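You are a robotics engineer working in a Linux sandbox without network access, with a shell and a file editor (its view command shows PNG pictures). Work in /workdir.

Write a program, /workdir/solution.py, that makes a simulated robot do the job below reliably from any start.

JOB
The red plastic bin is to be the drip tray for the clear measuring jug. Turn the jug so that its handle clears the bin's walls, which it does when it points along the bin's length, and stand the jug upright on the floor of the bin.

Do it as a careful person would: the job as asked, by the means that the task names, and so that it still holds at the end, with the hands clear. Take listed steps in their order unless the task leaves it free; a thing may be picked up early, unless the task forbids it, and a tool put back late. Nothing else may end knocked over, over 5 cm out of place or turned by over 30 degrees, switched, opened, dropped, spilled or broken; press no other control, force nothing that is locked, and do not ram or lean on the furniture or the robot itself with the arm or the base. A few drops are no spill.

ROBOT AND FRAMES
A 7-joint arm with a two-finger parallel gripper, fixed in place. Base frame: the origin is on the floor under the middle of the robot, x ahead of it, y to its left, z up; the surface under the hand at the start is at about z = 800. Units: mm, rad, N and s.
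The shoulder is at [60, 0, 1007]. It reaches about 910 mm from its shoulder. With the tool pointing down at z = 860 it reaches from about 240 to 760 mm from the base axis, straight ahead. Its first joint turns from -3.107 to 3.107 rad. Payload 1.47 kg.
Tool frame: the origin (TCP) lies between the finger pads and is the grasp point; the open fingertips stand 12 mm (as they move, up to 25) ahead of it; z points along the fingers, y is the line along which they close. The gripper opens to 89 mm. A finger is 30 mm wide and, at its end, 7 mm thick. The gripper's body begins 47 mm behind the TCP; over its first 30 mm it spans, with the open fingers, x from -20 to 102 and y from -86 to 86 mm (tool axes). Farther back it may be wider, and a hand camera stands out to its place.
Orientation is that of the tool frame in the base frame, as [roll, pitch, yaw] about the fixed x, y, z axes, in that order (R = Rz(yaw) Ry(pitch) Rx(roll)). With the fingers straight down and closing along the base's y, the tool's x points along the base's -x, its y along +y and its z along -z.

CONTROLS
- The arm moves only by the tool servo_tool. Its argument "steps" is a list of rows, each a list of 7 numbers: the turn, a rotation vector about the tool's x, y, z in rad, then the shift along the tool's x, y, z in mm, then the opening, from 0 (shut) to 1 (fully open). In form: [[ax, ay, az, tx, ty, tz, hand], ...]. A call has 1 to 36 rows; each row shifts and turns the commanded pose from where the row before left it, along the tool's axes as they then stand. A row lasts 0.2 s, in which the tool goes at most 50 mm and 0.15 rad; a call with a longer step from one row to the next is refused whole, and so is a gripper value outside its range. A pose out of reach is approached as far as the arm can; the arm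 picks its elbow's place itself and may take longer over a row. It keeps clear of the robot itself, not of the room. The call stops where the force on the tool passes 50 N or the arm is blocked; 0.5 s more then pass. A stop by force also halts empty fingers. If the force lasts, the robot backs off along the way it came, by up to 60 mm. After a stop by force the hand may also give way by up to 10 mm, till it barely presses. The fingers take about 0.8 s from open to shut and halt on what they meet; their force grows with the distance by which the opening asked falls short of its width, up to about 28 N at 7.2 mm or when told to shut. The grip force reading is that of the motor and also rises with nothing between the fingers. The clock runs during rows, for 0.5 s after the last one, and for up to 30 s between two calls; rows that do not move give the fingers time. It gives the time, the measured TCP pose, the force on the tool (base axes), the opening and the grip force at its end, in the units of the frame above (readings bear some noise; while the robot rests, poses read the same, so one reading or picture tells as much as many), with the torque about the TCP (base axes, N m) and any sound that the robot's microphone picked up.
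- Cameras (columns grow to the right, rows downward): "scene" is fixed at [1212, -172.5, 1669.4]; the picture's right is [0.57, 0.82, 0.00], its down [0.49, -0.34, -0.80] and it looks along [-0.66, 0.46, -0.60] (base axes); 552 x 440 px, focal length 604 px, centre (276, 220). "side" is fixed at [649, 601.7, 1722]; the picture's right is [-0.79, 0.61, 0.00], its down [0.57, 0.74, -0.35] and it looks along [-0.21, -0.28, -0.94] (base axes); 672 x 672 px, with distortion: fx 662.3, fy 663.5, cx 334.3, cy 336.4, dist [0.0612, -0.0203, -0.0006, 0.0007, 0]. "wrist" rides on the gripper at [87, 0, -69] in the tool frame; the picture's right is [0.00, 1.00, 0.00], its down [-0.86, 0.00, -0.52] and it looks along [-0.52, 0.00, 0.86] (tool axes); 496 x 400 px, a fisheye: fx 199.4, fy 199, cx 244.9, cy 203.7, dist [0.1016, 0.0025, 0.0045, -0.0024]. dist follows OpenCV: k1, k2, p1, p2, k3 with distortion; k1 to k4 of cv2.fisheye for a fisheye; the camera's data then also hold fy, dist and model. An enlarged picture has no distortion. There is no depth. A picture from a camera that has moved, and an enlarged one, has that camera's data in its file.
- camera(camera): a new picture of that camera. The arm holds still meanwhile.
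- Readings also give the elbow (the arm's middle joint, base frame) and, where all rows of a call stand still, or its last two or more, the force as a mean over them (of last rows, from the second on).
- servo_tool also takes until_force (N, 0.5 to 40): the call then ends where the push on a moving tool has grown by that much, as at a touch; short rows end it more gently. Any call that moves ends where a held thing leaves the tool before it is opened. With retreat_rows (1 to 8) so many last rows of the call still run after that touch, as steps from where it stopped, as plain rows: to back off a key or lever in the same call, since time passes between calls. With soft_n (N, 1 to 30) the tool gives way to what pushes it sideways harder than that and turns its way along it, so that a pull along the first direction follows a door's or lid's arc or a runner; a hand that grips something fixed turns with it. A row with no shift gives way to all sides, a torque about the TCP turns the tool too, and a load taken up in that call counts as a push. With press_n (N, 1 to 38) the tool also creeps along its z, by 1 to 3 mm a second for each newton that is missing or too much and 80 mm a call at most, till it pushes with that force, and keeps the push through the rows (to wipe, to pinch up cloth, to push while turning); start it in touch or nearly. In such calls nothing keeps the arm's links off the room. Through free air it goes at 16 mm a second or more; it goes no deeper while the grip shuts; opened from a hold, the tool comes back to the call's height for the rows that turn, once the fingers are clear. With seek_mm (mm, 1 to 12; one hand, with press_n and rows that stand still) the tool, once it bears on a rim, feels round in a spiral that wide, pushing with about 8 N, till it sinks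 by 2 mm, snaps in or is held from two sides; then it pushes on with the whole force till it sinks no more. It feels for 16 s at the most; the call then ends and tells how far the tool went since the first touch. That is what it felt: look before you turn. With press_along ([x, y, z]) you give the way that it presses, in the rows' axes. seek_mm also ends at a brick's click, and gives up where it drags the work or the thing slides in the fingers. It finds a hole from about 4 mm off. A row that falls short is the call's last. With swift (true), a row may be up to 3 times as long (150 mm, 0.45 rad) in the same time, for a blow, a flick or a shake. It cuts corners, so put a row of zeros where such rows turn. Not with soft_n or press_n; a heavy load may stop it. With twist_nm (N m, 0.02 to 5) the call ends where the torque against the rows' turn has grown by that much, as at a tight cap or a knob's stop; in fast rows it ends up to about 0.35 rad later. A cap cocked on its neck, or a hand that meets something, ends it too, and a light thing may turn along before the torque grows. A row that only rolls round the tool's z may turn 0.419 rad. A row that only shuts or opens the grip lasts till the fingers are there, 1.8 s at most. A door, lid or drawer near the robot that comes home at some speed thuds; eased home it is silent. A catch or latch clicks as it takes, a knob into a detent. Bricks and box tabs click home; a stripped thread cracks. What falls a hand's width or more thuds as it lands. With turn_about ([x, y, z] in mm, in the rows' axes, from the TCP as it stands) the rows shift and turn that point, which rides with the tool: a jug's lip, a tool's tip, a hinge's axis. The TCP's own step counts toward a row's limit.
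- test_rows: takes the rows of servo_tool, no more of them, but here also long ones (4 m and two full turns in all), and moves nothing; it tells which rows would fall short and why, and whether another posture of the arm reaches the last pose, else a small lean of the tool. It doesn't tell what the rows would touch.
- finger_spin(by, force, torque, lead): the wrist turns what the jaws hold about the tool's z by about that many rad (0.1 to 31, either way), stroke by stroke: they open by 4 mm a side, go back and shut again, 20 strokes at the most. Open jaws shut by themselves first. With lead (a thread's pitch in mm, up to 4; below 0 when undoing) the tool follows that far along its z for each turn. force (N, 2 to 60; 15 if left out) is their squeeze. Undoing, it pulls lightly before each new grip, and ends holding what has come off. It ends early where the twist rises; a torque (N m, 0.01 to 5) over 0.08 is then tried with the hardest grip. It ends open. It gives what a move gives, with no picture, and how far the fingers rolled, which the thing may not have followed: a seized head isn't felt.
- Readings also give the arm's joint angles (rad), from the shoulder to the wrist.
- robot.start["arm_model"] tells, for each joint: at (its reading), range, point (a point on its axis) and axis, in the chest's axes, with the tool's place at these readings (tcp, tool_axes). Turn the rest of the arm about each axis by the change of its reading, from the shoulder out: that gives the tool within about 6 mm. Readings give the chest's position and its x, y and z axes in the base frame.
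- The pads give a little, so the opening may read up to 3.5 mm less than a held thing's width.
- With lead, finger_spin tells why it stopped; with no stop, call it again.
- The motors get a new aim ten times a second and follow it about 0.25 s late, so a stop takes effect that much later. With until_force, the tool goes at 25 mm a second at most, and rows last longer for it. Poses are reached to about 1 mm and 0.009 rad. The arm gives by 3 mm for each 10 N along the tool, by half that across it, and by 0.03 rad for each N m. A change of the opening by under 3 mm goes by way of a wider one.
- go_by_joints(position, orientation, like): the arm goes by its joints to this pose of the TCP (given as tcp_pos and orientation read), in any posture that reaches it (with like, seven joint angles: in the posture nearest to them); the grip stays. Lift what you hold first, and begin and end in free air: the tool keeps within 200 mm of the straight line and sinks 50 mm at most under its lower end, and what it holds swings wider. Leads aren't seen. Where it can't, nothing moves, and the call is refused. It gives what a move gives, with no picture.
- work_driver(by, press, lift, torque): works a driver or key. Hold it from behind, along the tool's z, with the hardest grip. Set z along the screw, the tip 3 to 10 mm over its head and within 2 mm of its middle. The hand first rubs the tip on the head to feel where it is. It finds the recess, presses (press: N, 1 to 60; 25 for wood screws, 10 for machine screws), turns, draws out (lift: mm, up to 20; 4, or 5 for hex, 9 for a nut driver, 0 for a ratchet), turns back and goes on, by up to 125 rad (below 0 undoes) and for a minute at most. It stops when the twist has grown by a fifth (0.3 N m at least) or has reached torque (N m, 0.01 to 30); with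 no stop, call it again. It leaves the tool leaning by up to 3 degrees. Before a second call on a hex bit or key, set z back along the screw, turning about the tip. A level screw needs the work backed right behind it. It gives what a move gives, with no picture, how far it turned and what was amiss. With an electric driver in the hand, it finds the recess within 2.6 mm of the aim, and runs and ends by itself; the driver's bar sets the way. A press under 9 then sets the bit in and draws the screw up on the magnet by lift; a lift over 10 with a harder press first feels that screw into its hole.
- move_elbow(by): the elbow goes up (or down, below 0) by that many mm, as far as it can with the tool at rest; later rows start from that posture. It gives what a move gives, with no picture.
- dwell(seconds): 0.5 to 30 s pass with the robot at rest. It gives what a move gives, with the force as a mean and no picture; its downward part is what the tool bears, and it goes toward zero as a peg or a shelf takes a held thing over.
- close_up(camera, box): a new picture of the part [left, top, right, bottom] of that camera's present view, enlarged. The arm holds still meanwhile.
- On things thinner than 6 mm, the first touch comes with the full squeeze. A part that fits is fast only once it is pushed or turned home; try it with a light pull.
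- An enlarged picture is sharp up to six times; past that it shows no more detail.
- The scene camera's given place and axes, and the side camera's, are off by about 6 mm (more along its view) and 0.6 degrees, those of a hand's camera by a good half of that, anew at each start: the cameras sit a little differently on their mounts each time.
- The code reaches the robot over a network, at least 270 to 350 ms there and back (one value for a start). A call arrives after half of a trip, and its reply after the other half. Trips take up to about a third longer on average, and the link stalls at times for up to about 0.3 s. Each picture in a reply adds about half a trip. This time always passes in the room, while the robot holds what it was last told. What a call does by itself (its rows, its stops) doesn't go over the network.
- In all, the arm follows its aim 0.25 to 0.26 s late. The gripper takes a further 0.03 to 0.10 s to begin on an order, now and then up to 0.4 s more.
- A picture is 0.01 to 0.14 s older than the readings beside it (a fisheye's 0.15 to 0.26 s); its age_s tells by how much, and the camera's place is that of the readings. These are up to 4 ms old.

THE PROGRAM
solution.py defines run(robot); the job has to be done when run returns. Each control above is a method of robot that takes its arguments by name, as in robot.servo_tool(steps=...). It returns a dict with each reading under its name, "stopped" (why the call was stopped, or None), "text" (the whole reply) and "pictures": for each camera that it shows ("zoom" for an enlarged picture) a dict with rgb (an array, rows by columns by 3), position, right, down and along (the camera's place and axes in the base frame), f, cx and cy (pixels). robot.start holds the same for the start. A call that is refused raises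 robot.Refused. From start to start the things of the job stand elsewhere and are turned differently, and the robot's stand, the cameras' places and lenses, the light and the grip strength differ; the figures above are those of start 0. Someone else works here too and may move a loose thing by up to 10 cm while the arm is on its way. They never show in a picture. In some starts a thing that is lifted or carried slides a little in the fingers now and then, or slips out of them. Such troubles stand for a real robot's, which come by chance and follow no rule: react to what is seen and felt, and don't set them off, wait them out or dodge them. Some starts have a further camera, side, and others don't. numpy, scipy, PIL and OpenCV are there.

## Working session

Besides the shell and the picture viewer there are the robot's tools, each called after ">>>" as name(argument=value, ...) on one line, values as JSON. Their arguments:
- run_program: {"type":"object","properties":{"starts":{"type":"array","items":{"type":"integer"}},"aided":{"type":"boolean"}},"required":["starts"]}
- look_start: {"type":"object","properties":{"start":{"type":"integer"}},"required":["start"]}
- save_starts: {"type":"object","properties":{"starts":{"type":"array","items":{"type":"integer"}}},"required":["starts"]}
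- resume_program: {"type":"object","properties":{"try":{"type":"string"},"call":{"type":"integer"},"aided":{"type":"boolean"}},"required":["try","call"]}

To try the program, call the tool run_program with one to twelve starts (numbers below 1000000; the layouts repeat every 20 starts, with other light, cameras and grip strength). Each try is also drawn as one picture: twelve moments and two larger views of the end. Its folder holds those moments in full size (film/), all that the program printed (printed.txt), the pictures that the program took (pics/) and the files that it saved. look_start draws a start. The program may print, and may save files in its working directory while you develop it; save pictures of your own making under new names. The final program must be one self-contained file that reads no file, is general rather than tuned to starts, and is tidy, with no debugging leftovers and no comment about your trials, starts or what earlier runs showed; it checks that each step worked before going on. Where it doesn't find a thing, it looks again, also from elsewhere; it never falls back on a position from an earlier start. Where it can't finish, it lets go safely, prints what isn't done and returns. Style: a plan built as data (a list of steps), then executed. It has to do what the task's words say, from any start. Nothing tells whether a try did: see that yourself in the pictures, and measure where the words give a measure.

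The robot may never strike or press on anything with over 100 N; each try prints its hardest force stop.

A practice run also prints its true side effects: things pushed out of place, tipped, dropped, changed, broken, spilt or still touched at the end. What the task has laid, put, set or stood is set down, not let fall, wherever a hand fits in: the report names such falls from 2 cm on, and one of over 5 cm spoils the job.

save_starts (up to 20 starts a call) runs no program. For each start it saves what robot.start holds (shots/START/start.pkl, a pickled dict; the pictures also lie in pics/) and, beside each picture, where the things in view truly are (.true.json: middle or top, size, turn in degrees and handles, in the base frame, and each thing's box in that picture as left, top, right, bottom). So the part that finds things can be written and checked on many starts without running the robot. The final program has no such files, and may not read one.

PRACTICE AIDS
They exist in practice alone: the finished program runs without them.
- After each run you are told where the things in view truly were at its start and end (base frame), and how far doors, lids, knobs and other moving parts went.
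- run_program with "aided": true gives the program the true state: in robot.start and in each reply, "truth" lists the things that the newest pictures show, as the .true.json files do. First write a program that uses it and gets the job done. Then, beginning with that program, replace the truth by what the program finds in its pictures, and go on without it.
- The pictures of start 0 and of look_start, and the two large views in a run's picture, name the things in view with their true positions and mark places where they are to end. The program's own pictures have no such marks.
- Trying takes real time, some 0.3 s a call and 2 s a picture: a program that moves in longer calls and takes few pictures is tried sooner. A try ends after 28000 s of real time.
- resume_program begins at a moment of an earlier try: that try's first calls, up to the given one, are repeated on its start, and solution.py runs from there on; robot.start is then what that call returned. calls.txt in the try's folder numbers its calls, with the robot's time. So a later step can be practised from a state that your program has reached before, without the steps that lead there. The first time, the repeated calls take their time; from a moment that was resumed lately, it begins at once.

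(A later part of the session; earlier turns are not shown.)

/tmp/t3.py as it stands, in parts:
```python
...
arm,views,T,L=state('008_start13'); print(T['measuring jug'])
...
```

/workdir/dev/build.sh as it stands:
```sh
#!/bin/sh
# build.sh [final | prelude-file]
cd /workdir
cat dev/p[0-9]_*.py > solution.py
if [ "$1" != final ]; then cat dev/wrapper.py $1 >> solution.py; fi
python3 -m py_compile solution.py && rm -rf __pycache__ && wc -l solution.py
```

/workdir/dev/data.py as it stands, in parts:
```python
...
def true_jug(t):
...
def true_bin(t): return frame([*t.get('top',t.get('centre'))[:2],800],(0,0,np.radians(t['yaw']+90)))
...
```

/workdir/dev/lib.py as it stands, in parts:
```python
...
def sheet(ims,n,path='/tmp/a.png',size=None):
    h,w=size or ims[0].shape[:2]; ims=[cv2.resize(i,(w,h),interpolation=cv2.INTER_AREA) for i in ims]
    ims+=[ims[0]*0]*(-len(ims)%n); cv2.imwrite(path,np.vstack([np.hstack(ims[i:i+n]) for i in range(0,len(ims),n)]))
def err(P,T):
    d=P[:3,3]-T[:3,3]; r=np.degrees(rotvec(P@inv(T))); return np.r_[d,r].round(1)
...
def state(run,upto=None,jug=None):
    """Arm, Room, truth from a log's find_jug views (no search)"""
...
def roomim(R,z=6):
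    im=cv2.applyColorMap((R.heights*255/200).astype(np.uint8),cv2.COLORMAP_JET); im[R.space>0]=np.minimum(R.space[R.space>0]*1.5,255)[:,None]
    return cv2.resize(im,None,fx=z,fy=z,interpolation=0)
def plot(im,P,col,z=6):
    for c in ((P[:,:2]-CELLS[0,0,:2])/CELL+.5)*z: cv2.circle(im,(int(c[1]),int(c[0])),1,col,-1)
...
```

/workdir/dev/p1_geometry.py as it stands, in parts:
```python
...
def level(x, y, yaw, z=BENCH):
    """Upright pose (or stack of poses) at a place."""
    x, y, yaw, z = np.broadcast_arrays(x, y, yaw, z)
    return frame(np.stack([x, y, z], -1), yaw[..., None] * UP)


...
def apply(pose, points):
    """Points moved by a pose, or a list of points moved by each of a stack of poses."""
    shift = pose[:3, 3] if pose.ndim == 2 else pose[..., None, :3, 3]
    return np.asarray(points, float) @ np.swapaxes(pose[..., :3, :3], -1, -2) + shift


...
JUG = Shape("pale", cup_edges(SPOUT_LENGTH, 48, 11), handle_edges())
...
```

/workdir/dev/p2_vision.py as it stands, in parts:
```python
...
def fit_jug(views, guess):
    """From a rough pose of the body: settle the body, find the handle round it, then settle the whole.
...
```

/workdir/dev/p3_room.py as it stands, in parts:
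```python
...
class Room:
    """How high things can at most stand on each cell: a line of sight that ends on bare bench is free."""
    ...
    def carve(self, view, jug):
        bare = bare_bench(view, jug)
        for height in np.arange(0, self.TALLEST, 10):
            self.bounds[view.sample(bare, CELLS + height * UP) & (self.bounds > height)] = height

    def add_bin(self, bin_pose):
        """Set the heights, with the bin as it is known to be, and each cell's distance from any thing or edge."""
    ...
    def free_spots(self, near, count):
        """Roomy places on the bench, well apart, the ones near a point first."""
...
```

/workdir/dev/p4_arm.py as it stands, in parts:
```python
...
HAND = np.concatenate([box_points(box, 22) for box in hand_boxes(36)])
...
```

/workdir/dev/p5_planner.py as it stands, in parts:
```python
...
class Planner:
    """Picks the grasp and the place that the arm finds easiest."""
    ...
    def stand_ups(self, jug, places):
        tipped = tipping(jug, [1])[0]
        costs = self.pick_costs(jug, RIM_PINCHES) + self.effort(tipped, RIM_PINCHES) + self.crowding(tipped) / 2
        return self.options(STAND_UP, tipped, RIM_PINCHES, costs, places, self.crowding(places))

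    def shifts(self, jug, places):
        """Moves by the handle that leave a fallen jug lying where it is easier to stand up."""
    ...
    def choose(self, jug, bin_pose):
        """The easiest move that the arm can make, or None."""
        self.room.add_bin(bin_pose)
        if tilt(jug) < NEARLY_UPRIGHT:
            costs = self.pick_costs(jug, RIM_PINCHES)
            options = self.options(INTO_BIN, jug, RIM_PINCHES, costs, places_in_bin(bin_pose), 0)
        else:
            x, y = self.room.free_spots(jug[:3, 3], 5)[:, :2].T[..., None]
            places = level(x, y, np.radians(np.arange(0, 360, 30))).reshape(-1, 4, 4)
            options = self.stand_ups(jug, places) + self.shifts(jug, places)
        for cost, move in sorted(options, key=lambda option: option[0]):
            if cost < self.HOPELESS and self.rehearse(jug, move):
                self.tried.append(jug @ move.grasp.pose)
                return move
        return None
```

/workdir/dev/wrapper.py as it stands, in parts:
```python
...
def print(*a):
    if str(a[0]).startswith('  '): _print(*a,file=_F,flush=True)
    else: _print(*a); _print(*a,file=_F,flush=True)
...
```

```bash
cd /workdir; cat dev/p6_job.py; cat dev/lib.py dev/wrapper.py dev/drop.py
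```

```text
# ---------------------------------------------------------------- the steps

class Setback(Exception):
    """A step has not worked."""


class Job:
    """What is known of the jug and the bin, and the steps that act on them."""

    LOOKOUTS = [np.array(spot) for spot in ((520.0, 130.0), (480.0, -230.0), (440.0, 480.0))]
    JUG_SURE, JUG_SEEN, JUG_THERE, BIN_SEEN = 0.42, 0.27, 0.2, 0.42

    def __init__(self, robot):
        self.arm, self.room = Arm(robot), Room()
        self.planner = Planner(self.arm, self.room)
        self.jug = self.bin = None      # their poses as last seen or set down
        self.doubted = None             # a pose of the jug that a look from close by did not bear out
        self.grasp = None               # set while the fingers are at the jug
        self.hold = None                # the held jug's pose in the tool frame
        self.goal = None                # where the held jug is to go

    def check(self, arrived):
        """The last move must have arrived, and with the jug still held if it was."""
        if self.hold is not None and self.arm.width < SHUT:
            self.jug = self.grasp = self.hold = None
            raise Setback("the jug has slipped out")
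        if not arrived:
            raise Setback(self.arm.reading["stopped"] or "the arm fell short")

    def bring(self, jug, pace):
        """Move the held jug to a pose."""
        return self.arm.move(jug @ inv(self.hold), pace, apply(self.hold, CUP.centre))

    def likely_spots(self):
        """Where the jug was last, then what the cameras suggest from here and from elsewhere."""
        if self.jug is not None:
            yield apply(self.jug, CUP.centre)
        for lookout in [None] + self.LOOKOUTS:
            wrist = self.arm.view() if lookout is None else self.arm.look_down_at(lookout)
            views = [wrist] + [self.arm.view(camera) for camera in self.arm.cameras[1:]]
            guesses = guess_jug(views, WORK_AREA, UPRIGHT, 1)
            if guesses[0].score < 0.3:
                guesses += guess_jug(views, WORK_AREA, LYING, 1)
            yield apply(best_of(guesses).pose, CUP.centre)

    def find_jug(self):
        for spot in self.likely_spots():
            views = [self.arm.look_down_at(spot)]
            match = search_jug(views, around(spot, 150), [UPRIGHT])
            if match.score < self.JUG_SURE:
                views += [self.arm.look_down_at(spot, aside) for aside in (-130, 130)]
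                match = search_jug(views, around(spot, 150), [UPRIGHT, LYING])
            if match.score < self.JUG_SURE:
                match = best_of([match, search_jug(views, around(spot, 150), LEANING)])
            if match.score > self.JUG_SEEN:
                self.jug = match.pose
                for view in views:
                    self.room.carve(view, self.jug)
                return
        raise Setback("the jug is not to be seen")

    def spot_bin(self, view):
        """Take the bin's pose from a view; tells whether the view shows it."""
        match = fit_bin(view, self.bin)
        if match.score > self.BIN_SEEN:
            self.bin = match.pose
        return match.score > self.BIN_SEEN

    def find_bin(self):
        views = itertools.chain(map(self.arm.view, self.arm.cameras), map(self.arm.look_down_at, self.LOOKOUTS))
        if not any(map(self.spot_bin, views)):
            raise Setback("the bin is not to be seen")

    def see_jug_again(self, tolerance):
        """The jug's pose as seen from close by; a pose that a new look from above has confirmed is trusted."""
        match = refine([self.arm.view()], JUG, self.jug, SLIDE_AND_TURN * [3, 3, 0, 0, 0, 0.03])
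        if match.score > self.JUG_THERE and gap(match.pose, self.jug)[0] < tolerance:
            return match.pose
        if self.doubted is not None and gap(self.doubted, self.jug)[0] < 6:
            return self.jug
        self.doubted = self.jug
        raise Setback("the jug is not seen where it was")

    def approach(self, grasp):
        self.arm.opening = grasp.opening
        self.check(self.arm.move(over(self.jug @ grasp.ready), FREE))
        self.arm.keep_elbow_up()
        self.check(self.arm.move(self.jug @ grasp.ready, WARY))
        self.jug = self.see_jug_again(10)

    def reach_in(self, grasp):
        self.check(self.arm.move(self.jug @ grasp.ready, WARY))
        self.grasp = grasp
        self.arm.move(self.jug @ grasp.pose, WARY)
        self.check(gap(self.arm.pose, self.jug @ grasp.pose)[0] < 7)
        self.see_jug_again(8)

    def pinch(self):
        self.arm.grip(0)
        if not SHUT < self.arm.width < self.grasp.widest:
            raise Setback("the fingers have not closed on the jug")
        self.hold = inv(self.grasp.pose)

    def tip_up(self):
        jug = self.arm.pose @ self.hold
        self.check(self.arm.follow(lambda shares: tipping(jug, shares) @ inv(self.hold), WARY))

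    def slide(self, goal):
        jug = raised(self.arm.pose @ self.hold, 4)
        self.check(self.bring(jug, WARY))
        self.check(self.bring(raised(goal, jug[2, 3] - goal[2, 3]), WARY))

    def follow_slip(self, view):
        """Take account of a jug that has slid or swung in the fingers."""
        expected = self.arm.pose @ self.hold
        match = fit_held_jug(view, self.arm.pose, inv(self.hold))
        if match.score > max(view.score(JUG, expected[None], 1)[0] + 0.08, self.JUG_THERE):
            self.hold = inv(self.arm.pose) @ match.pose

    def aloft(self, jug):
        """A pose of the held jug, raised till it clears the bin."""
        return raised(jug, max(BENCH + CARRY_CLEARANCE + self.grasp.sag - apply(jug, JUG.points)[:, 2].min(), 0))

    def lift(self):
        self.check(self.bring(self.aloft(self.arm.pose @ self.hold), LADEN))
        self.follow_slip(self.arm.view())

    def carry(self, goal):
        self.goal = goal
        self.check(self.bring(self.aloft(goal), LADEN))

    def line_up(self):
        """Look at the bin past the jug, and correct until the jug hangs right over its place."""
        for _ in range(5):
            view = self.arm.view()
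            self.follow_slip(view)
            seen = self.spot_bin(view)
            if not seen and not any(map(self.spot_bin, map(self.arm.view, self.arm.cameras[1:]))):
                raise Setback("the bin is not to be seen")
            places = places_in_bin(self.bin)
            costs = self.planner.strain(raised(places @ inv(self.hold), CARRY_CLEARANCE))
            goal = places[np.argmin(costs + [2 * gap(place, self.goal)[1] for place in places])]
            distance, angle = gap(self.aloft(goal), self.arm.pose @ self.hold)
            self.carry(goal)
            if seen and distance < 12 and angle < 0.12:
                return
        raise Setback("the jug does not come to hang over the bin")

    def lower(self):
        self.check(self.bring(raised(self.goal, 30 + self.grasp.sag), WARY))

    def touch_down(self):
        self.bring(raised(self.goal, -15), FEELING)
        self.check(True)
        if not self.arm.reading["stopped"]:
            raise Setback("nothing takes the jug's weight")

    def let_go(self):
        if self.hold is not None:
            self.jug, self.hold = self.arm.pose @ self.hold, None
        grasp, self.grasp = self.grasp, None
        if self.arm.opening == 0 and self.arm.width > SHUT:
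            self.arm.grip(min(grasp.opening, 0.4))
        self.check(self.arm.move(self.arm.pose @ inv(grasp.pose) @ grasp.ready, WARY))
        self.arm.rise()


# ---------------------------------------------------------------- the plan

Step = namedtuple("Step", "what action arguments", defaults=[()])

MOST_MOVES = 10

SURVEY = [
    Step("find the jug", Job.find_jug),
    Step("find the bin", Job.find_bin),
]
LET_GO = [
    Step("let go and take the hand away", Job.let_go),
]


def pick_up(grasp):
    return [
        Step("bring the hand to the jug", Job.approach, [grasp]),
        Step("put the fingers in place", Job.reach_in, [grasp]),
        Step("pinch the jug", Job.pinch),
    ]


def put_down(place, *adjustments):
    return [
        Step("lift the jug", Job.lift),
        Step("carry and turn the jug", Job.carry, [place]),
        *adjustments,
        Step("lower the jug", Job.lower),
        Step("set the jug down", Job.touch_down),
        *LET_GO,
    ]


def build_plan(move):
    """The steps of one move of the jug: into the bin or, after a fall, toward standing again."""
    if move.kind == INTO_BIN:
        return pick_up(move.grasp) + put_down(move.end, Step("line the jug up with the bin", Job.line_up))
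    if move.kind == STAND_UP:
        return pick_up(move.grasp) + [Step("tip the jug up on its foot", Job.tip_up)] + put_down(move.end)
    if move.kind == SLIDE:
        return pick_up(move.grasp) + [Step("slide the jug", Job.slide, [move.end])] + LET_GO
    return pick_up(move.grasp) + put_down(move.end)


def execute(job, plan):
    """Do the steps in their order; tells whether all of them worked."""
    for step in plan:
        try:
            step.action(job, *step.arguments)
        except (Setback, job.arm.robot.Refused) as trouble:
            print(f"Could not {step.what}: {trouble}.")
            return False
    return True


def make_safe(job, move):
    """After a setback, set a held jug down on the bench and take the hand away."""
    if job.hold is not None and move.kind != SLIDE:
        execute(job, put_down(job.jug if move.kind == INTO_BIN else move.end))
    if job.hold is not None:
        job.arm.move(raised(job.arm.pose, BENCH - job.arm.pose[2, 3]), FEELING)
    if job.grasp is not None:
        execute(job, LET_GO)
    job.arm.rise()


def run(robot):
    job = Job(robot)
    for moves_left in range(MOST_MOVES, -1, -1):
        if not execute(job, SURVEY):
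            break
        if stands_in_bin(job.jug, job.bin):
            print("Done: the jug stands in the bin, its handle along the bin's length.")
            return
        move = job.planner.choose(job.jug, job.bin) if moves_left else None
        if move is None:
            print("No way is left to move the jug.")
            break
        print(f"Moving the jug {move.kind}.")
        if not execute(job, build_plan(move)):
            make_safe(job, move)
    print("Not done: the jug was not seen standing in the bin with its handle along the bin's length.")
import sys; sys.path.insert(0,'/workdir/dev')
import glob,time
for _f in sorted(glob.glob('/workdir/dev/p[0-9]_*.py')): exec(compile(open(_f).read(),_f,'exec'))
from data import samples,true_jug,true_bin
def toolof(rd): return frame(rd['tcp_pos'],Rotation.from_euler('xyz',rd['orientation']).as_rotvec())
def mkview(s):
    return View(s['pic'],toolof(s['reading']),s['reading']['gripper_width']) if s['cam']=='wrist' else View(s['pic'])
def draw(v,items,z=1,mask=True):
    im=cv2.resize(v.picture['rgb'][...,::-1],None,fx=z,fy=z,interpolation=cv2.INTER_CUBIC); im=cv2.convertScaleAbs(im,alpha=1.3)
    if mask:
        m=cv2.resize(v.clear,None,fx=z,fy=z,interpolation=cv2.INTER_NEAREST)==0; im[m]=(im[m]*0.7+[0,40,40]).astype(np.uint8)
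    for sh,P,col in items:
        _,mid,st=sh.outline(apply(inv(P),v.eye)[None])
        for q in v.project(apply(P,mid))*z:
            if abs(q).max()<5000: cv2.circle(im,(int(q[0]),int(q[1])),1,col,-1)
    return im
def sheet(ims,n,path='/tmp/a.png',size=None):
    h,w=size or ims[0].shape[:2]; ims=[cv2.resize(i,(w,h),interpolation=cv2.INTER_AREA) for i in ims]
    ims+=[ims[0]*0]*(-len(ims)%n); cv2.imwrite(path,np.vstack([np.hstack(ims[i:i+n]) for i in range(0,len(ims),n)]))
def err(P,T):
    d=P[:3,3]-T[:3,3]; r=np.degrees(rotvec(P@inv(T))); return np.r_[d,r].round(1)
np.set_printoptions(suppress=True,linewidth=170,precision=2)

_ME={}
def calview(s,S):
    if s['cam']!='wrist': return View(s['pic'])
    if s['run'] not in _ME:
        a=[x for x in S if x['run']==s['run'] and x['cam']=='wrist'][0]; _ME[s['run']]=mount_error(a['pic'],toolof(a['reading']))
    T=toolof(s['reading']); return View({**s['pic'],'position':s['pic']['position']+T[:3,:3]@_ME[s['run']]},T,s['reading']['gripper_width'])

import pickle
def state(run,upto=None,jug=None):
    """Arm, Room, truth from a log's find_jug views (no search)"""
    st,L=pickle.load(open(f'/workdir/runs/{run}/log.pkl','rb'))
    class R: Refused=RuntimeError
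    r=R()
    if 'scene' in st['pictures'] and L[0][1]!='': r.start=st
    else:
        k=max(i for i,l in enumerate(L) if l[1]=='' and l[0]=='servo_tool')
        r.start=dict(L[k][3],arm_model=pickle.load(open('/workdir/shots/0/start.pkl','rb'))['arm_model'],pictures={})
        for l in L[k+1:]:
            if l[1]=='' : r.start['pictures'].update(l[3]['pictures'])
    arm=Arm(r); T={}; views=[]
    for n,tag,k,o in L[:upto]:
        for t in o.get('truth') or []: T[t['name']]=t
        if 'tcp_pos' in o: arm.reading=o
        if n=='camera' and k['camera']=='wrist' and tag:
            r.camera=lambda camera,o=o:o; views.append((tag,arm.view()))
    return arm,views,T,L
def roomim(R,z=6):
    im=cv2.applyColorMap((R.heights*255/200).astype(np.uint8),cv2.COLORMAP_JET); im[R.space>0]=np.minimum(R.space[R.space>0]*1.5,255)[:,None]
    return cv2.resize(im,None,fx=z,fy=z,interpolation=0)
def plot(im,P,col,z=6):
    for c in ((P[:,:2]-CELLS[0,0,:2])/CELL+.5)*z: cv2.circle(im,(int(c[1]),int(c[0])),1,col,-1)
def breakdown(pl,J,grasps,n=8):
    e=pl.effort(J,grasps)+[g.cost for g in grasps]
    for i in np.argsort(e)[:n]:
        g=grasps[i]; T=J@g.pose; Rr=J@g.ready
        print(i,round(e[i],1),'tcp',T[:3,3].round(0),'lean',round(180-np.degrees(tilt(T))),'posture',np.round(pl.arm.posture(T),1),np.round(pl.arm.posture(Rr),1),'clear',pl.room.clearance(T[None],HAND).round(0),pl.room.clearance(Rr[None],HAND).round(0),'low',apply(T,HAND)[:,2].min().round(0))


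# ================================================================ DEV ONLY
import pickle, time, sys, os
class Log:
    def __init__(s,r): s.r=r; s.start=r.start; s.Refused=r.Refused; s.L=[]; s.tag=''
    def __getattr__(s,n):
        def f(**k):
            o=getattr(s.r,n)(**k); s.L.append((n,s.tag,k,o)); return o
        return f
_LOG=None
_print=print
def print(*a):
    if str(a[0]).startswith('  '): _print(*a,file=_F,flush=True)
    else: _print(*a); _print(*a,file=_F,flush=True)
_F=open('debug.txt','w')
def _p(P): return f"{P[:3,3].round(0).tolist()} yaw {np.degrees(heading(P[:3,0])):.0f} tilt {np.degrees(tilt(P)):.0f}"
def _spy(name,show):
    f=globals()[name]
    def g(*a,**k):
        t=time.process_time(); o=f(*a,**k); print(f"  [{len(_LOG.L)}] {name} {show(a,o)} ({time.process_time()-t:.0f}s)"); return o
    globals()[name]=g
_spy('search_jug',lambda a,o:f"{len(a[0])}v {o.score:.2f} {_p(o.pose)}")
_spy('fit_bin',lambda a,o:f"{o.score:.2f} {_p(o.pose)}")
_spy('fit_held_jug',lambda a,o:f"{o.score:.2f} nominal {a[0].score(JUG,(a[1]@inv(a[2]))[None],1)[0]:.2f} gap {np.round(gap(o.pose,a[1]@inv(a[2])),2)}")
_refine=refine
def refine(*a,**k):
    o=_refine(*a,**k)
    if sys._getframe(1).f_code.co_name=='see_jug_again': print(f"  [{len(_LOG.L)}] again {o.score:.2f} gap {np.round(gap(o.pose,a[2]),2)}")
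    return o
_execute=execute
def execute(job,plan):
    for step in plan:
        _LOG.tag=step.action.__name__
        if not _execute(job,[step]): return False
    return True
_rehearse=Planner.rehearse
def _reh(self,jug,move):
    o=_rehearse(self,jug,move); g=move.grasp
    i=[k for k,x in enumerate(RIM_PINCHES+LIFTING_PINCHES+SLIDING_PINCHES) if x is g][0]
    print(f"  [{len(_LOG.L)}] move grasp {i} cost {g.cost:.1f} effort {self.effort(jug,[g])[0]:.1f}+{self.effort(move.end,[g])[0]:.1f} lean {180-np.degrees(tilt(jug@g.pose)):.0f}>{180-np.degrees(tilt(move.end@g.pose)):.0f} end {_p(move.end)} ok {o} {'' if o else _LOG.L[-1][3]['text'][:60]}")
    return o
Planner.rehearse=_reh
_run=run
def run(robot):
    global _LOG
    r=_LOG=Log(robot)
    try:
        if 'scene' not in robot.start['pictures'] or 'PRELUDE' in globals():
            if 'PRELUDE' in globals(): PRELUDE(r)
            st=dict(r.servo_tool(steps=[[0,0,0,0,0,0,1]]*2)); st['arm_model']=robot.start.get('arm_model',ARM_MODEL); st['pictures']={}
            for c in ('wrist','scene','side'):
                try: st['pictures'][c]=r.camera(camera=c)['pictures'][c]
                except robot.Refused: pass
            r.start=st
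        _run(r)
    finally: pickle.dump((robot.start,r.L),open('log.pkl','wb'))
ARM_MODEL={'at': [1.09519, -0.60877, -0.44768, 2.1314, -0.25063, 1.57115, -2.42164], 'range': [[-3.05433, 3.05433], [-2.02458, 2.05949], [-3.05433, 3.05433], [-0.05236, 3.15905], [-3.05433, 3.05433], [-1.65806, 3.10669], [-3.05433, 3.05433]], 'point': [[60.0, 0.0, 0.0], [60.0, 0.0, 0.0], [-16.7, -149.0, 240.3], [21.3, -124.9, 267.4], [291.4, 86.5, 342.7], [291.4, 86.5, 342.7], [348.6, 136.5, 245.7]], 'axis': [[0.0, 0.0, 1.0], [-0.889, 0.4578, 0.0], [-0.2618, -0.5085, 0.8203], [-0.6388, 0.7284, 0.2476], [0.7519, 0.6593, 0.0005], [-0.6593, 0.7519, -0.0005], [0.0004, -0.0003, -1.0]], 'slides': [False, False, False, False, False, False, False], 'tcp': [348.7, 136.5, 95.9], 'tool_axes': [[-1.0, 0.0002, -0.0004], [0.0002, 1.0, -0.0003], [0.0004, -0.0003, -1.0]]}
_carry=Job.carry; _done=[]
def carry(self,goal):
    if _done: return _carry(self,goal)
    self.goal=goal; _done.append(1); arm=self.arm
    rng=np.random.default_rng(int(arm.robot.start['pictures']['wrist']['rgb'].sum()))
    share=rng.uniform(0,0.75); a=rng.uniform(0,6.28); lean=rng.uniform(0.55,0.85)
    J=arm.route(arm.pose,self.aloft(goal)@inv(self.hold),[share],apply(self.hold,CUP.centre))[0]@self.hold
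    c=frame(apply(J,CUP.centre)); J=c@frame(turn=lean*np.array([np.cos(a),np.sin(a),0]))@inv(c)@J
    self.bring(raised(J,-10),LADEN)
    if arm.width>SHUT: arm.grip(0.5); arm.move(arm.pose@frame((0,0,-60)),LADEN); arm.rise(); arm.grip(0)
    print('  DROP',round(share,2),round(lean,2))
    self.check(True)
carry.__name__='carry'; Job.carry=carry
```

```bash
cd /workdir; python3 - <<'E'
import re
p='dev/p5_planner.py'; s=open(p).read()
old='''            x, y = self.room.free_spots(jug[:3, 3], 5)[:, :2].T[..., None]
            places = level(x, y, np.radians(np.arange(0, 360, 30))).reshape(-1, 4, 4)
'''
new='''            yaws = np.radians(np.arange(0, 360, 30))
            places = np.concatenate([level(x, y, yaws) for x, y, _ in self.room.free_spots(jug[:3, 3], 5)])
'''
assert old in s
open(p,'w').write(s.replace(old,new))
E
cat /tmp/t3.py; cat dev/data.py; ls runs; cat runs/011_start2/calls.txt; cat runs/011_start2/debug.txt
```

```text
exec(open('/workdir/dev/lib.py').read())
arm,views,T,L=state('008_start13'); print(T['measuring jug'])
vs=[v for t,v in views if t=='find_jug'][-3:]
J0=true_jug(T['measuring jug']); m=fit_jug(vs,J0); J=m.pose; print(m.score,err(J,J0)); print(J.round(2))
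R=Room()
for v in vs: R.carve(v,J)
R.add_bin(true_bin(T['reject bin'])); pl=Planner(arm,R)
breakdown(pl,J,RIM_PINCHES); breakdown(pl,J,HANDLE_PINCHES)
print(R.free_spots(J[:3,3],6))
t=time.time(); o=sorted(pl.rescues(J),key=lambda o:o[0]); print(time.time()-t,[round(c) for c,_ in o])
im=roomim(R); plot(im,apply(J,JUG.points),(255,0,255))
ims=[draw(v,[(JUG,J,(0,255,0))],1) for v in vs]; sheet(ims,3); a=cv2.imread('/tmp/a.png'); im=cv2.resize(im,(a.shape[1],int(im.shape[0]*a.shape[1]/im.shape[1])),interpolation=0); cv2.imwrite('/tmp/a.png',np.vstack([a,im]))
import pickle,glob,numpy as np
from scipy.spatial.transform import Rotation
def frame(p=(0,0,0),turn=(0,0,0)):
    T=np.eye(4); T[:3,:3]=Rotation.from_rotvec(turn).as_matrix(); T[:3,3]=p; return T
def true_jug(t):
    a=np.radians(t['yaw']); c=np.array(t['centre'])
    if t['tilt']<4: return frame(c+[0,0,-72.3],(0,0,a))@frame((-14.5,0,0))
    from scipy.optimize import least_squares
    h=np.array(t['handles'][0])-c; best=[]
    for s in np.arange(0,6.28,0.8):
        def f(v):
            R=Rotation.from_rotvec(v).as_matrix()
            return np.r_[R@[80,0,8]-h,(np.degrees(np.arccos(np.clip(R[2,2],-1,1)))-t['tilt'])*2,np.degrees((np.arctan2(R[1,0],R[0,0])-a+np.pi)%(2*np.pi)-np.pi)]
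        v0=(Rotation.from_rotvec(np.radians(t['tilt'])*np.array([np.cos(s),np.sin(s),0]))*Rotation.from_rotvec([0,0,a])).as_rotvec()
        r=least_squares(f,v0); best.append((r.cost,tuple(r.x)))
    return frame(c,min(best)[1])@frame((-14.5,0,-72.5))
def true_bin(t): return frame([*t.get('top',t.get('centre'))[:2],800],(0,0,np.radians(t['yaw']+90)))
def samples(pattern='runs/00[34]_*'):
    for d in sorted(glob.glob(pattern)):
        st,L=pickle.load(open(d+'/log.pkl','rb')); T={}; rd=st
        for i,(n,tag,k,o) in enumerate([('start','start',{},st)]+L):
            for t in o.get('truth') or []: T[t['name']]=t
            if 'tcp_pos' in o: rd=o
            for c,p in o.get('pictures',{}).items():
                yield dict(run=d[5:],i=i,tag=tag,cam=c,pic=p,jug=T.get('measuring jug'),bin=T.get('reject bin'),reading=rd)
002_start0
003_start0
003_start1
003_start2
003_start3
003_start4
003_start5
004_start10
004_start11
004_start12
004_start13
004_start14
004_start15
004_start16
004_start3
004_start6
004_start7
004_start8
004_start9
005_start1
005_start2
006_start0
007_start13
008_start13
009_start13
010_start2
010_start4
010_start5
010_start6
010_start7
010_start8
011_start10
011_start2
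011_start4
011_start5
011_start7
011_start8
1 2.1 s camera
2 2.6 s camera
3 3.1 s camera
4 16.5 s servo_tool
5 16.8 s camera
6 19.4 s camera
7 22.6 s test_rows
8 24.4 s servo_tool
9 27.4 s servo_tool
10 27.7 s camera
11 30.4 s servo_tool
12 34.5 s servo_tool
13 34.8 s camera
14 38.3 s servo_tool
15 40.3 s servo_tool
16 40.6 s camera
17 41.1 s camera
18 41.6 s camera
19 72.8 s servo_tool
20 73.1 s camera
21 77.8 s servo_tool
22 78.1 s camera
23 80.7 s servo_tool
24 81.0 s camera
25 98.8 s camera
  [5] search_jug 1v 0.62 [499.0, 17.0, 800.0] yaw -157 tilt 0 (2s)
  [6] fit_bin 0.61 [508.0, 344.0, 800.0] yaw 82 tilt 0 (3s)
  [7] move grasp 137 cost 0.3 effort 0.0+0.0 lean 11>11 end [511.0, 362.0, 804.0] yaw -98 tilt 0 ok True 
Moving the jug into the bin.
  [10] again 0.46 gap [1.11 0.  ]
  [13] again 0.34 gap [0.54 0.03]
Could not lift the jug: the jug has slipped out.
  [20] search_jug 1v 0.13 [509.0, -87.0, 800.0] yaw 156 tilt 0 (2s)
  [24] search_jug 3v 0.58 [494.0, -36.0, 849.0] yaw -171 tilt 86 (17s)
  [25] fit_bin 0.64 [508.0, 344.0, 800.0] yaw 83 tilt 0 (3s)
```

```bash
cd /workdir; cat > /tmp/t4.py <<'E'
exec(open('/workdir/dev/lib.py').read())
ims=[]
for run in sys.argv[1:]:
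    arm,views,T,L=state(run)
    vs=[v for t,v in views if t=='find_jug'][-3:]
    J0=true_jug(T['measuring jug']); m=fit_jug(vs,J0); J=m.pose; print(run,m.score,err(J,J0),J[:3,3].round(0),'roll',J[2,:2].round(2))
    R=Room()
    for t,v in views:
        if t=='find_jug': R.carve(v,J)
    R.add_bin(true_bin(T['reject bin'])); pl=Planner(arm,R)
    yaws = np.radians(np.arange(0, 360, 30))
    places = np.concatenate([level(x, y, yaws) for x, y, _ in R.free_spots(J[:3, 3], 5)])
    print(R.free_spots(J[:3,3],5)[:,:2].tolist())
    t=time.time(); o=sorted(pl.stand_ups(J,places),key=lambda o:o[0]); print('stand',round(time.time()-t,1),[round(c) for c,_ in o])
    t=time.time(); o2=sorted(pl.shifts(J,places),key=lambda o:o[0]); print('shift',round(time.time()-t,1),[(round(c),m.kind[:3]) for c,m in o2])
    c,mv=min(o+o2,key=lambda o:o[0])
    im=roomim(R,4); plot(im,apply(J,JUG.points),(255,0,255),4); plot(im,apply(J@mv.grasp.pose,HAND),(0,255,0),4); plot(im,apply(mv.end,JUG.points),(255,255,0),4)
    ims.append(im)
sheet(ims,2)
E
python3 /tmp/t4.py 011_start2 011_start5 011_start7 011_start8 008_start13
```

```text
011_start2 0.5801692073353171 [ 0.4 -0.6 -0.7 -0.  -1.   0.3] [494. -36. 849.] roll [-0.46 -0.88]
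[[490.0, -40.0], [490.0, 30.0], [490.0, -110.0], [490.0, 100.0], [490.0, -180.0]]
stand 0.4 [3, 3, 3, 3, 3, 4, 4, 4, 4, 4, 4, 4, 4, 5, 5, 5]
shift 1.5 [(22, 'alo'), (24, 'alo'), (25, 'alo'), (31, 'alo'), (99, 'out'), (101, 'out'), (106, 'out'), (111, 'out'), (3090, 'out'), (3109, 'out'), (3119, 'out'), (3128, 'out'), (3164, 'alo'), (3185, 'alo'), (3195, 'alo'), (3201, 'alo')]
011_start5 0.5900022919335077 [-1.  -0.8 -0.5 -0.6 -1.5 -0.8] [498.  60. 849.] roll [-0.47  0.88]
[[500.0, 60.0], [500.0, -10.0], [500.0, -80.0], [500.0, -150.0], [460.0, 120.0]]
stand 0.6 [23, 24, 24, 24, 26, 28, 29, 32, 32, 38, 42, 48, 48, 48, 50, 51]
shift 2.1 [(29, 'alo'), (46, 'alo'), (47, 'alo'), (61, 'alo'), (111, 'out'), (127, 'out'), (128, 'out'), (141, 'out'), (3118, 'out'), (3120, 'out'), (3129, 'out'), (3155, 'out'), (3192, 'alo'), (3196, 'alo'), (3204, 'alo'), (3227, 'alo')]
011_start7 0.6077952647206186 [-0.5  0.1  0.4  1.4  0.2 -0.5] [486. 103. 850.] roll [-0.47  0.88]
[[470.0, 90.0], [470.0, 20.0], [420.0, -30.0], [470.0, -80.0], [420.0, -130.0]]
stand 0.6 [3, 3, 3, 3, 3, 3, 4, 4, 4, 4, 4, 4, 4, 4, 4, 4]
shift 2.5 [(26, 'alo'), (31, 'alo'), (31, 'alo'), (33, 'alo'), (107, 'out'), (112, 'out'), (112, 'out'), (114, 'out'), (3011, 'out'), (3041, 'out'), (3047, 'out'), (3069, 'out'), (3075, 'alo'), (3108, 'alo'), (3111, 'alo'), (3137, 'alo')]
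011_start8 0.5754059731378395 [ 0.4  1.7  0.8 -1.3 -1.2  0.2] [607. 188. 850.] roll [-0.47 -0.88]
[[540.0, 130.0], [470.0, 140.0], [520.0, 60.0], [520.0, -10.0], [520.0, -80.0]]
stand 0.5 [13, 13, 13, 14, 14, 15, 15, 15, 16, 17, 17, 18, 19, 20, 20, 21]
shift 2.1 [(43, 'alo'), (43, 'alo'), (68, 'alo'), (75, 'alo'), (124, 'out'), (124, 'out'), (149, 'out'), (156, 'out'), (3003, 'out'), (3059, 'out'), (3066, 'out'), (3068, 'alo'), (3103, 'out'), (3124, 'alo'), (3139, 'alo'), (3176, 'alo')]
008_start13 0.41461316795728287 [ 0.5  2.1 -0.1 -1.2  1.1 -0.6] [572. -88. 849.] roll [0.16 0.98]
[[510.0, -90.0], [510.0, -20.0], [510.0, -160.0], [510.0, 50.0], [520.0, -230.0]]
stand 0.6 [155, 156, 168, 172, 174, 184, 200, 200, 207, 211, 213, 228, 235, 238, 248, 251]
shift 2.7 [(50, 'out'), (51, 'out'), (64, 'out'), (64, 'alo'), (66, 'alo'), (68, 'out'), (75, 'alo'), (79, 'alo'), (2831, 'out'), (2841, 'out'), (2842, 'out'), (2893, 'out'), (2929, 'alo'), (2938, 'alo'), (2941, 'alo'), (2989, 'alo')]
```

View /tmp/a.png

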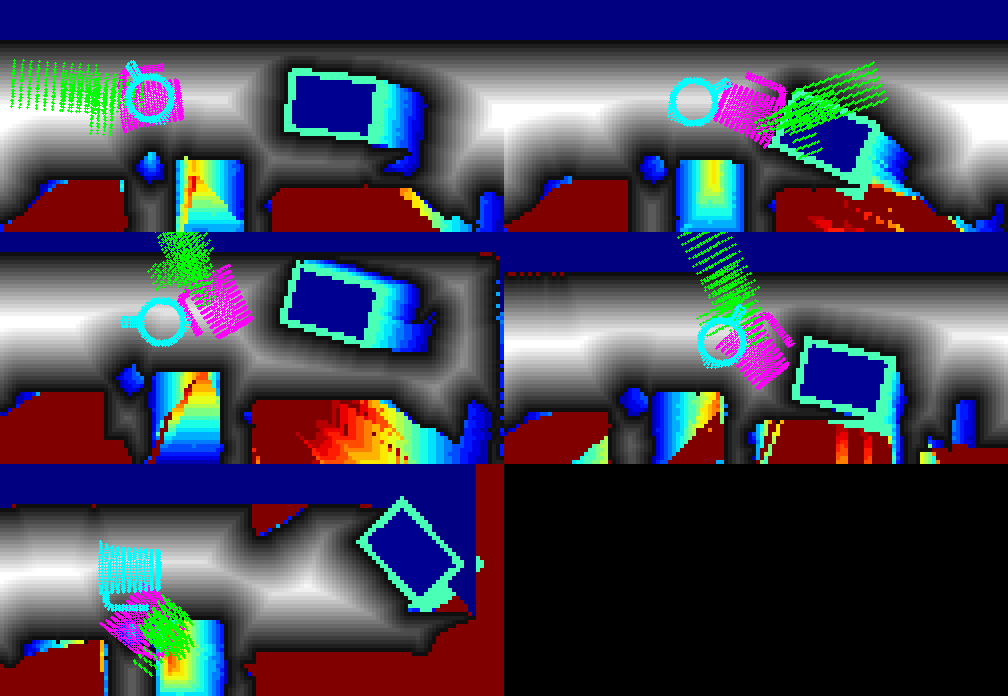

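```bash
cd /workdir; for s in 5 7 8; do echo == $s; cat runs/011_start$s/debug.txt; tail -n 12 runs/011_start$s/calls.txt | tr '\n' ';'; done; dev/build.sh
```

```text
== 5
  [5] search_jug 1v 0.55 [467.0, -107.0, 800.0] yaw 148 tilt 0 (2s)
  [6] fit_bin 0.60 [582.0, 309.0, 800.0] yaw 63 tilt 0 (2s)
  [7] move grasp 55 cost 0.3 effort 0.0+0.0 lean 11>11 end [590.0, 325.0, 804.0] yaw -117 tilt 0 ok True 
Moving the jug into the bin.
  [10] again 0.43 gap [0.86 0.01]
  [13] again 0.31 gap [0.37 0.03]
  [16] fit_held_jug 0.29 nominal 0.23 gap [1.64 0.04] (3s)
  DROP 0.06 0.58
Could not carry and turn the jug: the jug has slipped out.
  [25] search_jug 1v 0.20 [523.0, 124.0, 800.0] yaw -63 tilt 0 (2s)
  [29] search_jug 3v 0.59 [498.0, 60.0, 849.0] yaw 156 tilt 86 (16s)
  [30] fit_bin 0.51 [583.0, 315.0, 800.0] yaw 65 tilt 0 (3s)
19 49.7 s servo_tool;20 51.4 s servo_tool;21 51.7 s camera;22 52.3 s camera;23 52.8 s camera;24 85.9 s servo_tool;25 86.2 s camera;26 90.4 s servo_tool;27 90.7 s camera;28 93.3 s servo_tool;29 93.7 s camera;30 111.0 s camera;== 7
  [5] search_jug 1v 0.62 [407.0, 103.0, 800.0] yaw -104 tilt 0 (2s)
  [6] fit_bin 0.65 [425.0, 343.0, 800.0] yaw 75 tilt 0 (3s)
  [7] move grasp 137 cost 0.3 effort 0.0+0.0 lean 11>11 end [429.0, 360.0, 804.0] yaw -105 tilt 0 ok True 
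Moving the jug into the bin.
  [10] again 0.48 gap [0.97 0.  ]
  [13] again 0.36 gap [0.57 0.04]
  [16] fit_held_jug 0.27 nominal 0.09 gap [6.32 0.06] (2s)
  DROP 0.11 0.83
Could not carry and turn the jug: the jug has slipped out.
  [25] search_jug 1v 0.19 [420.0, 70.0, 800.0] yaw 79 tilt 0 (2s)
  [29] search_jug 3v 0.61 [486.0, 103.0, 850.0] yaw -62 tilt 87 (17s)
  [30] fit_bin 0.50 [425.0, 341.0, 800.0] yaw 74 tilt 0 (3s)
19 50.5 s servo_tool;20 52.2 s servo_tool;21 52.5 s camera;22 53.1 s camera;23 53.6 s camera;24 87.5 s servo_tool;25 87.8 s camera;26 91.9 s servo_tool;27 92.2 s camera;28 95.0 s servo_tool;29 95.3 s camera;30 113.3 s camera;== 8
  [5] search_jug 1v 0.58 [496.0, 124.0, 800.0] yaw 161 tilt 0 (2s)
  [6] fit_bin 0.53 [611.0, 362.0, 800.0] yaw 76 tilt 0 (3s)
  [7] move grasp 55 cost 0.3 effort 0.0+0.0 lean 11>11 end [615.0, 379.0, 804.0] yaw -104 tilt 0 ok True 
Moving the jug into the bin.
  [10] again 0.04 gap [16.3   0.04]
Could not bring the hand to the jug: the jug is not seen where it was.
  [13] search_jug 1v 0.46 [544.0, 65.0, 800.0] yaw 161 tilt 0 (2s)
  [14] fit_bin 0.54 [611.0, 361.0, 800.0] yaw 77 tilt 0 (3s)
  [15] move grasp 55 cost 0.3 effort 0.0+0.0 lean 11>11 end [615.0, 379.0, 804.0] yaw -103 tilt 0 ok True 
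Moving the jug into the bin.
  [18] again 0.50 gap [1.06 0.  ]
  [21] again 0.39 gap [0.83 0.  ]
  [24] fit_held_jug 0.31 nominal 0.10 gap [3.72 0.07] (3s)
  DROP 0.48 0.58
Could not carry and turn the jug: the jug has slipped out.
  [33] search_jug 1v 0.17 [550.0, 140.0, 800.0] yaw -104 tilt 0 (2s)
  [37] search_jug 3v 0.58 [607.0, 188.0, 850.0] yaw 130 tilt 86 (16s)
  [38] fit_bin 0.47 [609.0, 361.0, 800.0] yaw 77 tilt 0 (3s)
27 67.7 s servo_tool;28 69.5 s servo_tool;29 69.8 s camera;30 70.3 s camera;31 70.9 s camera;32 103.2 s servo_tool;33 103.6 s camera;34 107.7 s servo_tool;35 108.0 s camera;36 110.6 s servo_tool;37 110.9 s camera;38 127.8 s camera;1070 solution.py
```

>>> resume_program(try="011_start2", call=19, aided=true)

```text
start 2: the program ran to its end; ended at 903 s after 272 calls; force stops 0; side effects: none; picture: runs/012_start2/film.png
truly, at the start (base frame, mm): measuring jug middle [486.0, 11.0, 872.0], turned -157.0 degrees; reject bin top [508.0, 347.0, 803.0], turned -7.0 degrees; reject bin middle [508.0, 347.0, 845.0], turned -7.0 degrees; bench scale tare button middle [664.0, -20.0, 819.0], slid to -0.0 (shut 0.0, open 2.0)
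truly, at the end (base frame, mm): measuring jug middle [513.0, 363.0, 876.0], turned -93.0 degrees; reject bin top [512.0, 362.0, 803.0], turned -2.0 degrees; reject bin middle [512.0, 362.0, 845.0], turned -2.0 degrees; green test button middle [768.0, 327.0, 855.0], slid to -0.0 (shut 0.0, open 4.0); red clear button middle [768.0, 247.0, 855.0], slid to -0.0 (shut 0.0, open 4.0); tester guard lid middle [802.0, 455.0, 898.0], turned to -0.0 degrees (shut 0.0, open 92.0); tester power dial middle [838.0, 327.0, 859.0], turned to -35.0 degrees (shut -35.0, open 35.0); tester mode dial middle [838.0, 247.0, 859.0], turned to -35.0 degrees (shut -35.0, open 35.0)
truly, parts that move: bench scale tare button slides from 0 (shut) to 2 (open) mm: -0 at the start, -0 to -0 on the way, -0 at the end; coil former turns from 0 (shut) to 360 (open) degrees: 0 at the start, -1.3 to 0 on the way, -1.3 at the end; counter reset button slides from 0 (shut) to 4 (open) mm: -0 at the start, -0 to -0 on the way, -0 at the end; red clear button slides from 0 (shut) to 4 (open) mm: -0 at the start, -0 to -0 on the way, -0 at the end; winder crank turns from 0 (shut) to 360 (open) degrees: 0 at the start, -0.3 to 0 on the way, -0.3 at the end; tester mode dial turns from -35 (shut) to 35 (open) degrees: -35 at the start, -35 to -35 on the way, -35 at the end; green test button slides from 0 (shut) to 4 (open) mm: -0 at the start, -0 to -0 on the way, -0 at the end; tester power dial turns from -35 (shut) to 35 (open) degrees: -35 at the start, -35 to -35 on the way, -35 at the end
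Moving the jug along the bench.
Moving the jug up onto its foot.
Could not tip the jug up on its foot: stopped in row 12: the force on the tool changed by as much as was asked; the commanded pose now lies on the row's line, as far along as the tool got.
Could not lower the jug: the jug has slipped out.
Moving the jug along the bench.
Could not slide the jug: stopped in row 12: the force on the tool changed by as much as was asked; the commanded pose now lies on the row's line, as far along as the tool got.
Moving the jug along the bench.
Moving the jug up onto its foot.
Could not lift the jug: the jug has slipped out.
Moving the jug up onto its foot.
Moving the jug into the bin.
Could not carry and turn the jug: the jug has slipped out.
Moving the jug along the bench.
Moving the jug up onto its foot.
Moving the jug into the bin.
Done: the jug stands in the bin, its handle along the bin's length.
```

>>> resume_program(try="011_start5", call=24, aided=true)

```text
start 5: the program ran to its end; ended at 149 s after 31 calls; force stops 0; side effects: none; picture: runs/013_start5/film.png
truly, at the start (base frame, mm): measuring jug middle [455.0, -98.0, 872.0], turned 148.0 degrees; reject bin top [580.0, 312.0, 803.0], turned 154.0 degrees; reject bin middle [580.0, 312.0, 845.0], turned 154.0 degrees; bench scale tare button middle [664.0, -20.0, 819.0], slid to -0.0 (shut 0.0, open 2.0)
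truly, at the end (base frame, mm): measuring jug middle [584.0, 314.0, 876.0], turned -117.0 degrees; reject bin top [580.0, 312.0, 803.0], turned 154.0 degrees; reject bin middle [580.0, 312.0, 845.0], turned 154.0 degrees; green test button middle [768.0, 327.0, 855.0], slid to -0.0 (shut 0.0, open 4.0); red clear button middle [768.0, 247.0, 855.0], slid to -0.0 (shut 0.0, open 4.0); tester guard lid middle [802.0, 455.0, 898.0], turned to -0.0 degrees (shut 0.0, open 92.0); tester power dial middle [838.0, 327.0, 859.0], turned to -35.0 degrees (shut -35.0, open 35.0); tester mode dial middle [838.0, 247.0, 859.0], turned to -35.0 degrees (shut -35.0, open 35.0); bench scale tare button middle [664.0, -20.0, 819.0], slid to -0.0 (shut 0.0, open 2.0); bench scale middle [750.0, 35.0, 809.0], turned -90.0 degrees
truly, parts that move: bench scale tare button slides from 0 (shut) to 2 (open) mm: -0 at the start, -0 to -0 on the way, -0 at the end; coil former turns from 0 (shut) to 360 (open) degrees: 0 at the start, 0 to 0 on the way, 0 at the end; counter reset button slides from 0 (shut) to 4 (open) mm: -0 at the start, -0 to -0 on the way, -0 at the end; red clear button slides from 0 (shut) to 4 (open) mm: -0 at the start, -0 to -0 on the way, -0 at the end; winder crank turns from 0 (shut) to 360 (open) degrees: 0 at the start, 0 to 0 on the way, 0 at the end; green test button slides from 0 (shut) to 4 (open) mm: -0 at the start, -0 to -0 on the way, -0 at the end; tester mode dial turns from -35 (shut) to 35 (open) degrees: -35 at the start, -35 to -35 on the way, -35 at the end; tester power dial turns from -35 (shut) to 35 (open) degrees: -35 at the start, -35 to -35 on the way, -35 at the end
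Moving the jug into the bin.
Done: the jug stands in the bin, its handle along the bin's length.
```

>>> resume_program(try="011_start8", call=32, aided=true)

```text
start 8: the program ran to its end; ended at 336 s after 80 calls; force stops 0; side effects: none; picture: runs/014_start8/film.png
truly, at the start (base frame, mm): measuring jug middle [481.0, 128.0, 872.0], turned 161.0 degrees; reject bin top [610.0, 362.0, 803.0], turned 167.0 degrees; reject bin middle [610.0, 362.0, 845.0], turned 167.0 degrees
truly, at the end (base frame, mm): measuring jug middle [609.0, 368.0, 876.0], turned -107.0 degrees; reject bin top [610.0, 363.0, 803.0], turned 167.0 degrees; reject bin middle [610.0, 363.0, 845.0], turned 167.0 degrees; green test button middle [768.0, 277.0, 855.0], slid to -0.0 (shut 0.0, open 4.0); tester guard lid middle [802.0, 405.0, 898.0], turned to -0.0 degrees (shut 0.0, open 92.0); red clear button middle [768.0, 197.0, 855.0], slid to -0.0 (shut 0.0, open 4.0); tester power dial middle [838.0, 277.0, 859.0], turned to -35.0 degrees (shut -35.0, open 35.0); tester mode dial middle [838.0, 197.0, 859.0], turned to -35.0 degrees (shut -35.0, open 35.0)
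truly, parts that move: bench scale tare button slides from 0 (shut) to 2 (open) mm: -0 at the start, -0 to -0 on the way, -0 at the end; red clear button slides from 0 (shut) to 4 (open) mm: -0 at the start, -0 to -0 on the way, -0 at the end; green test button slides from 0 (shut) to 4 (open) mm: -0 at the start, -0 to -0 on the way, -0 at the end; tester mode dial turns from -35 (shut) to 35 (open) degrees: -35 at the start, -35 to -35 on the way, -35 at the end; tester power dial turns from -35 (shut) to 35 (open) degrees: -35 at the start, -35 to -35 on the way, -35 at the end; tester guard lid turns from 0 (shut) to 92 (open) degrees: -0 at the start, -0 to -0 on the way, -0 at the end; coil former turns from 0 (shut) to 360 (open) degrees: 0 at the start, 0 to 0 on the way, 0 at the end
Moving the jug out to a free spot.
Moving the jug up onto its foot.
Moving the jug into the bin.
Done: the jug stands in the bin, its handle along the bin's length.
```

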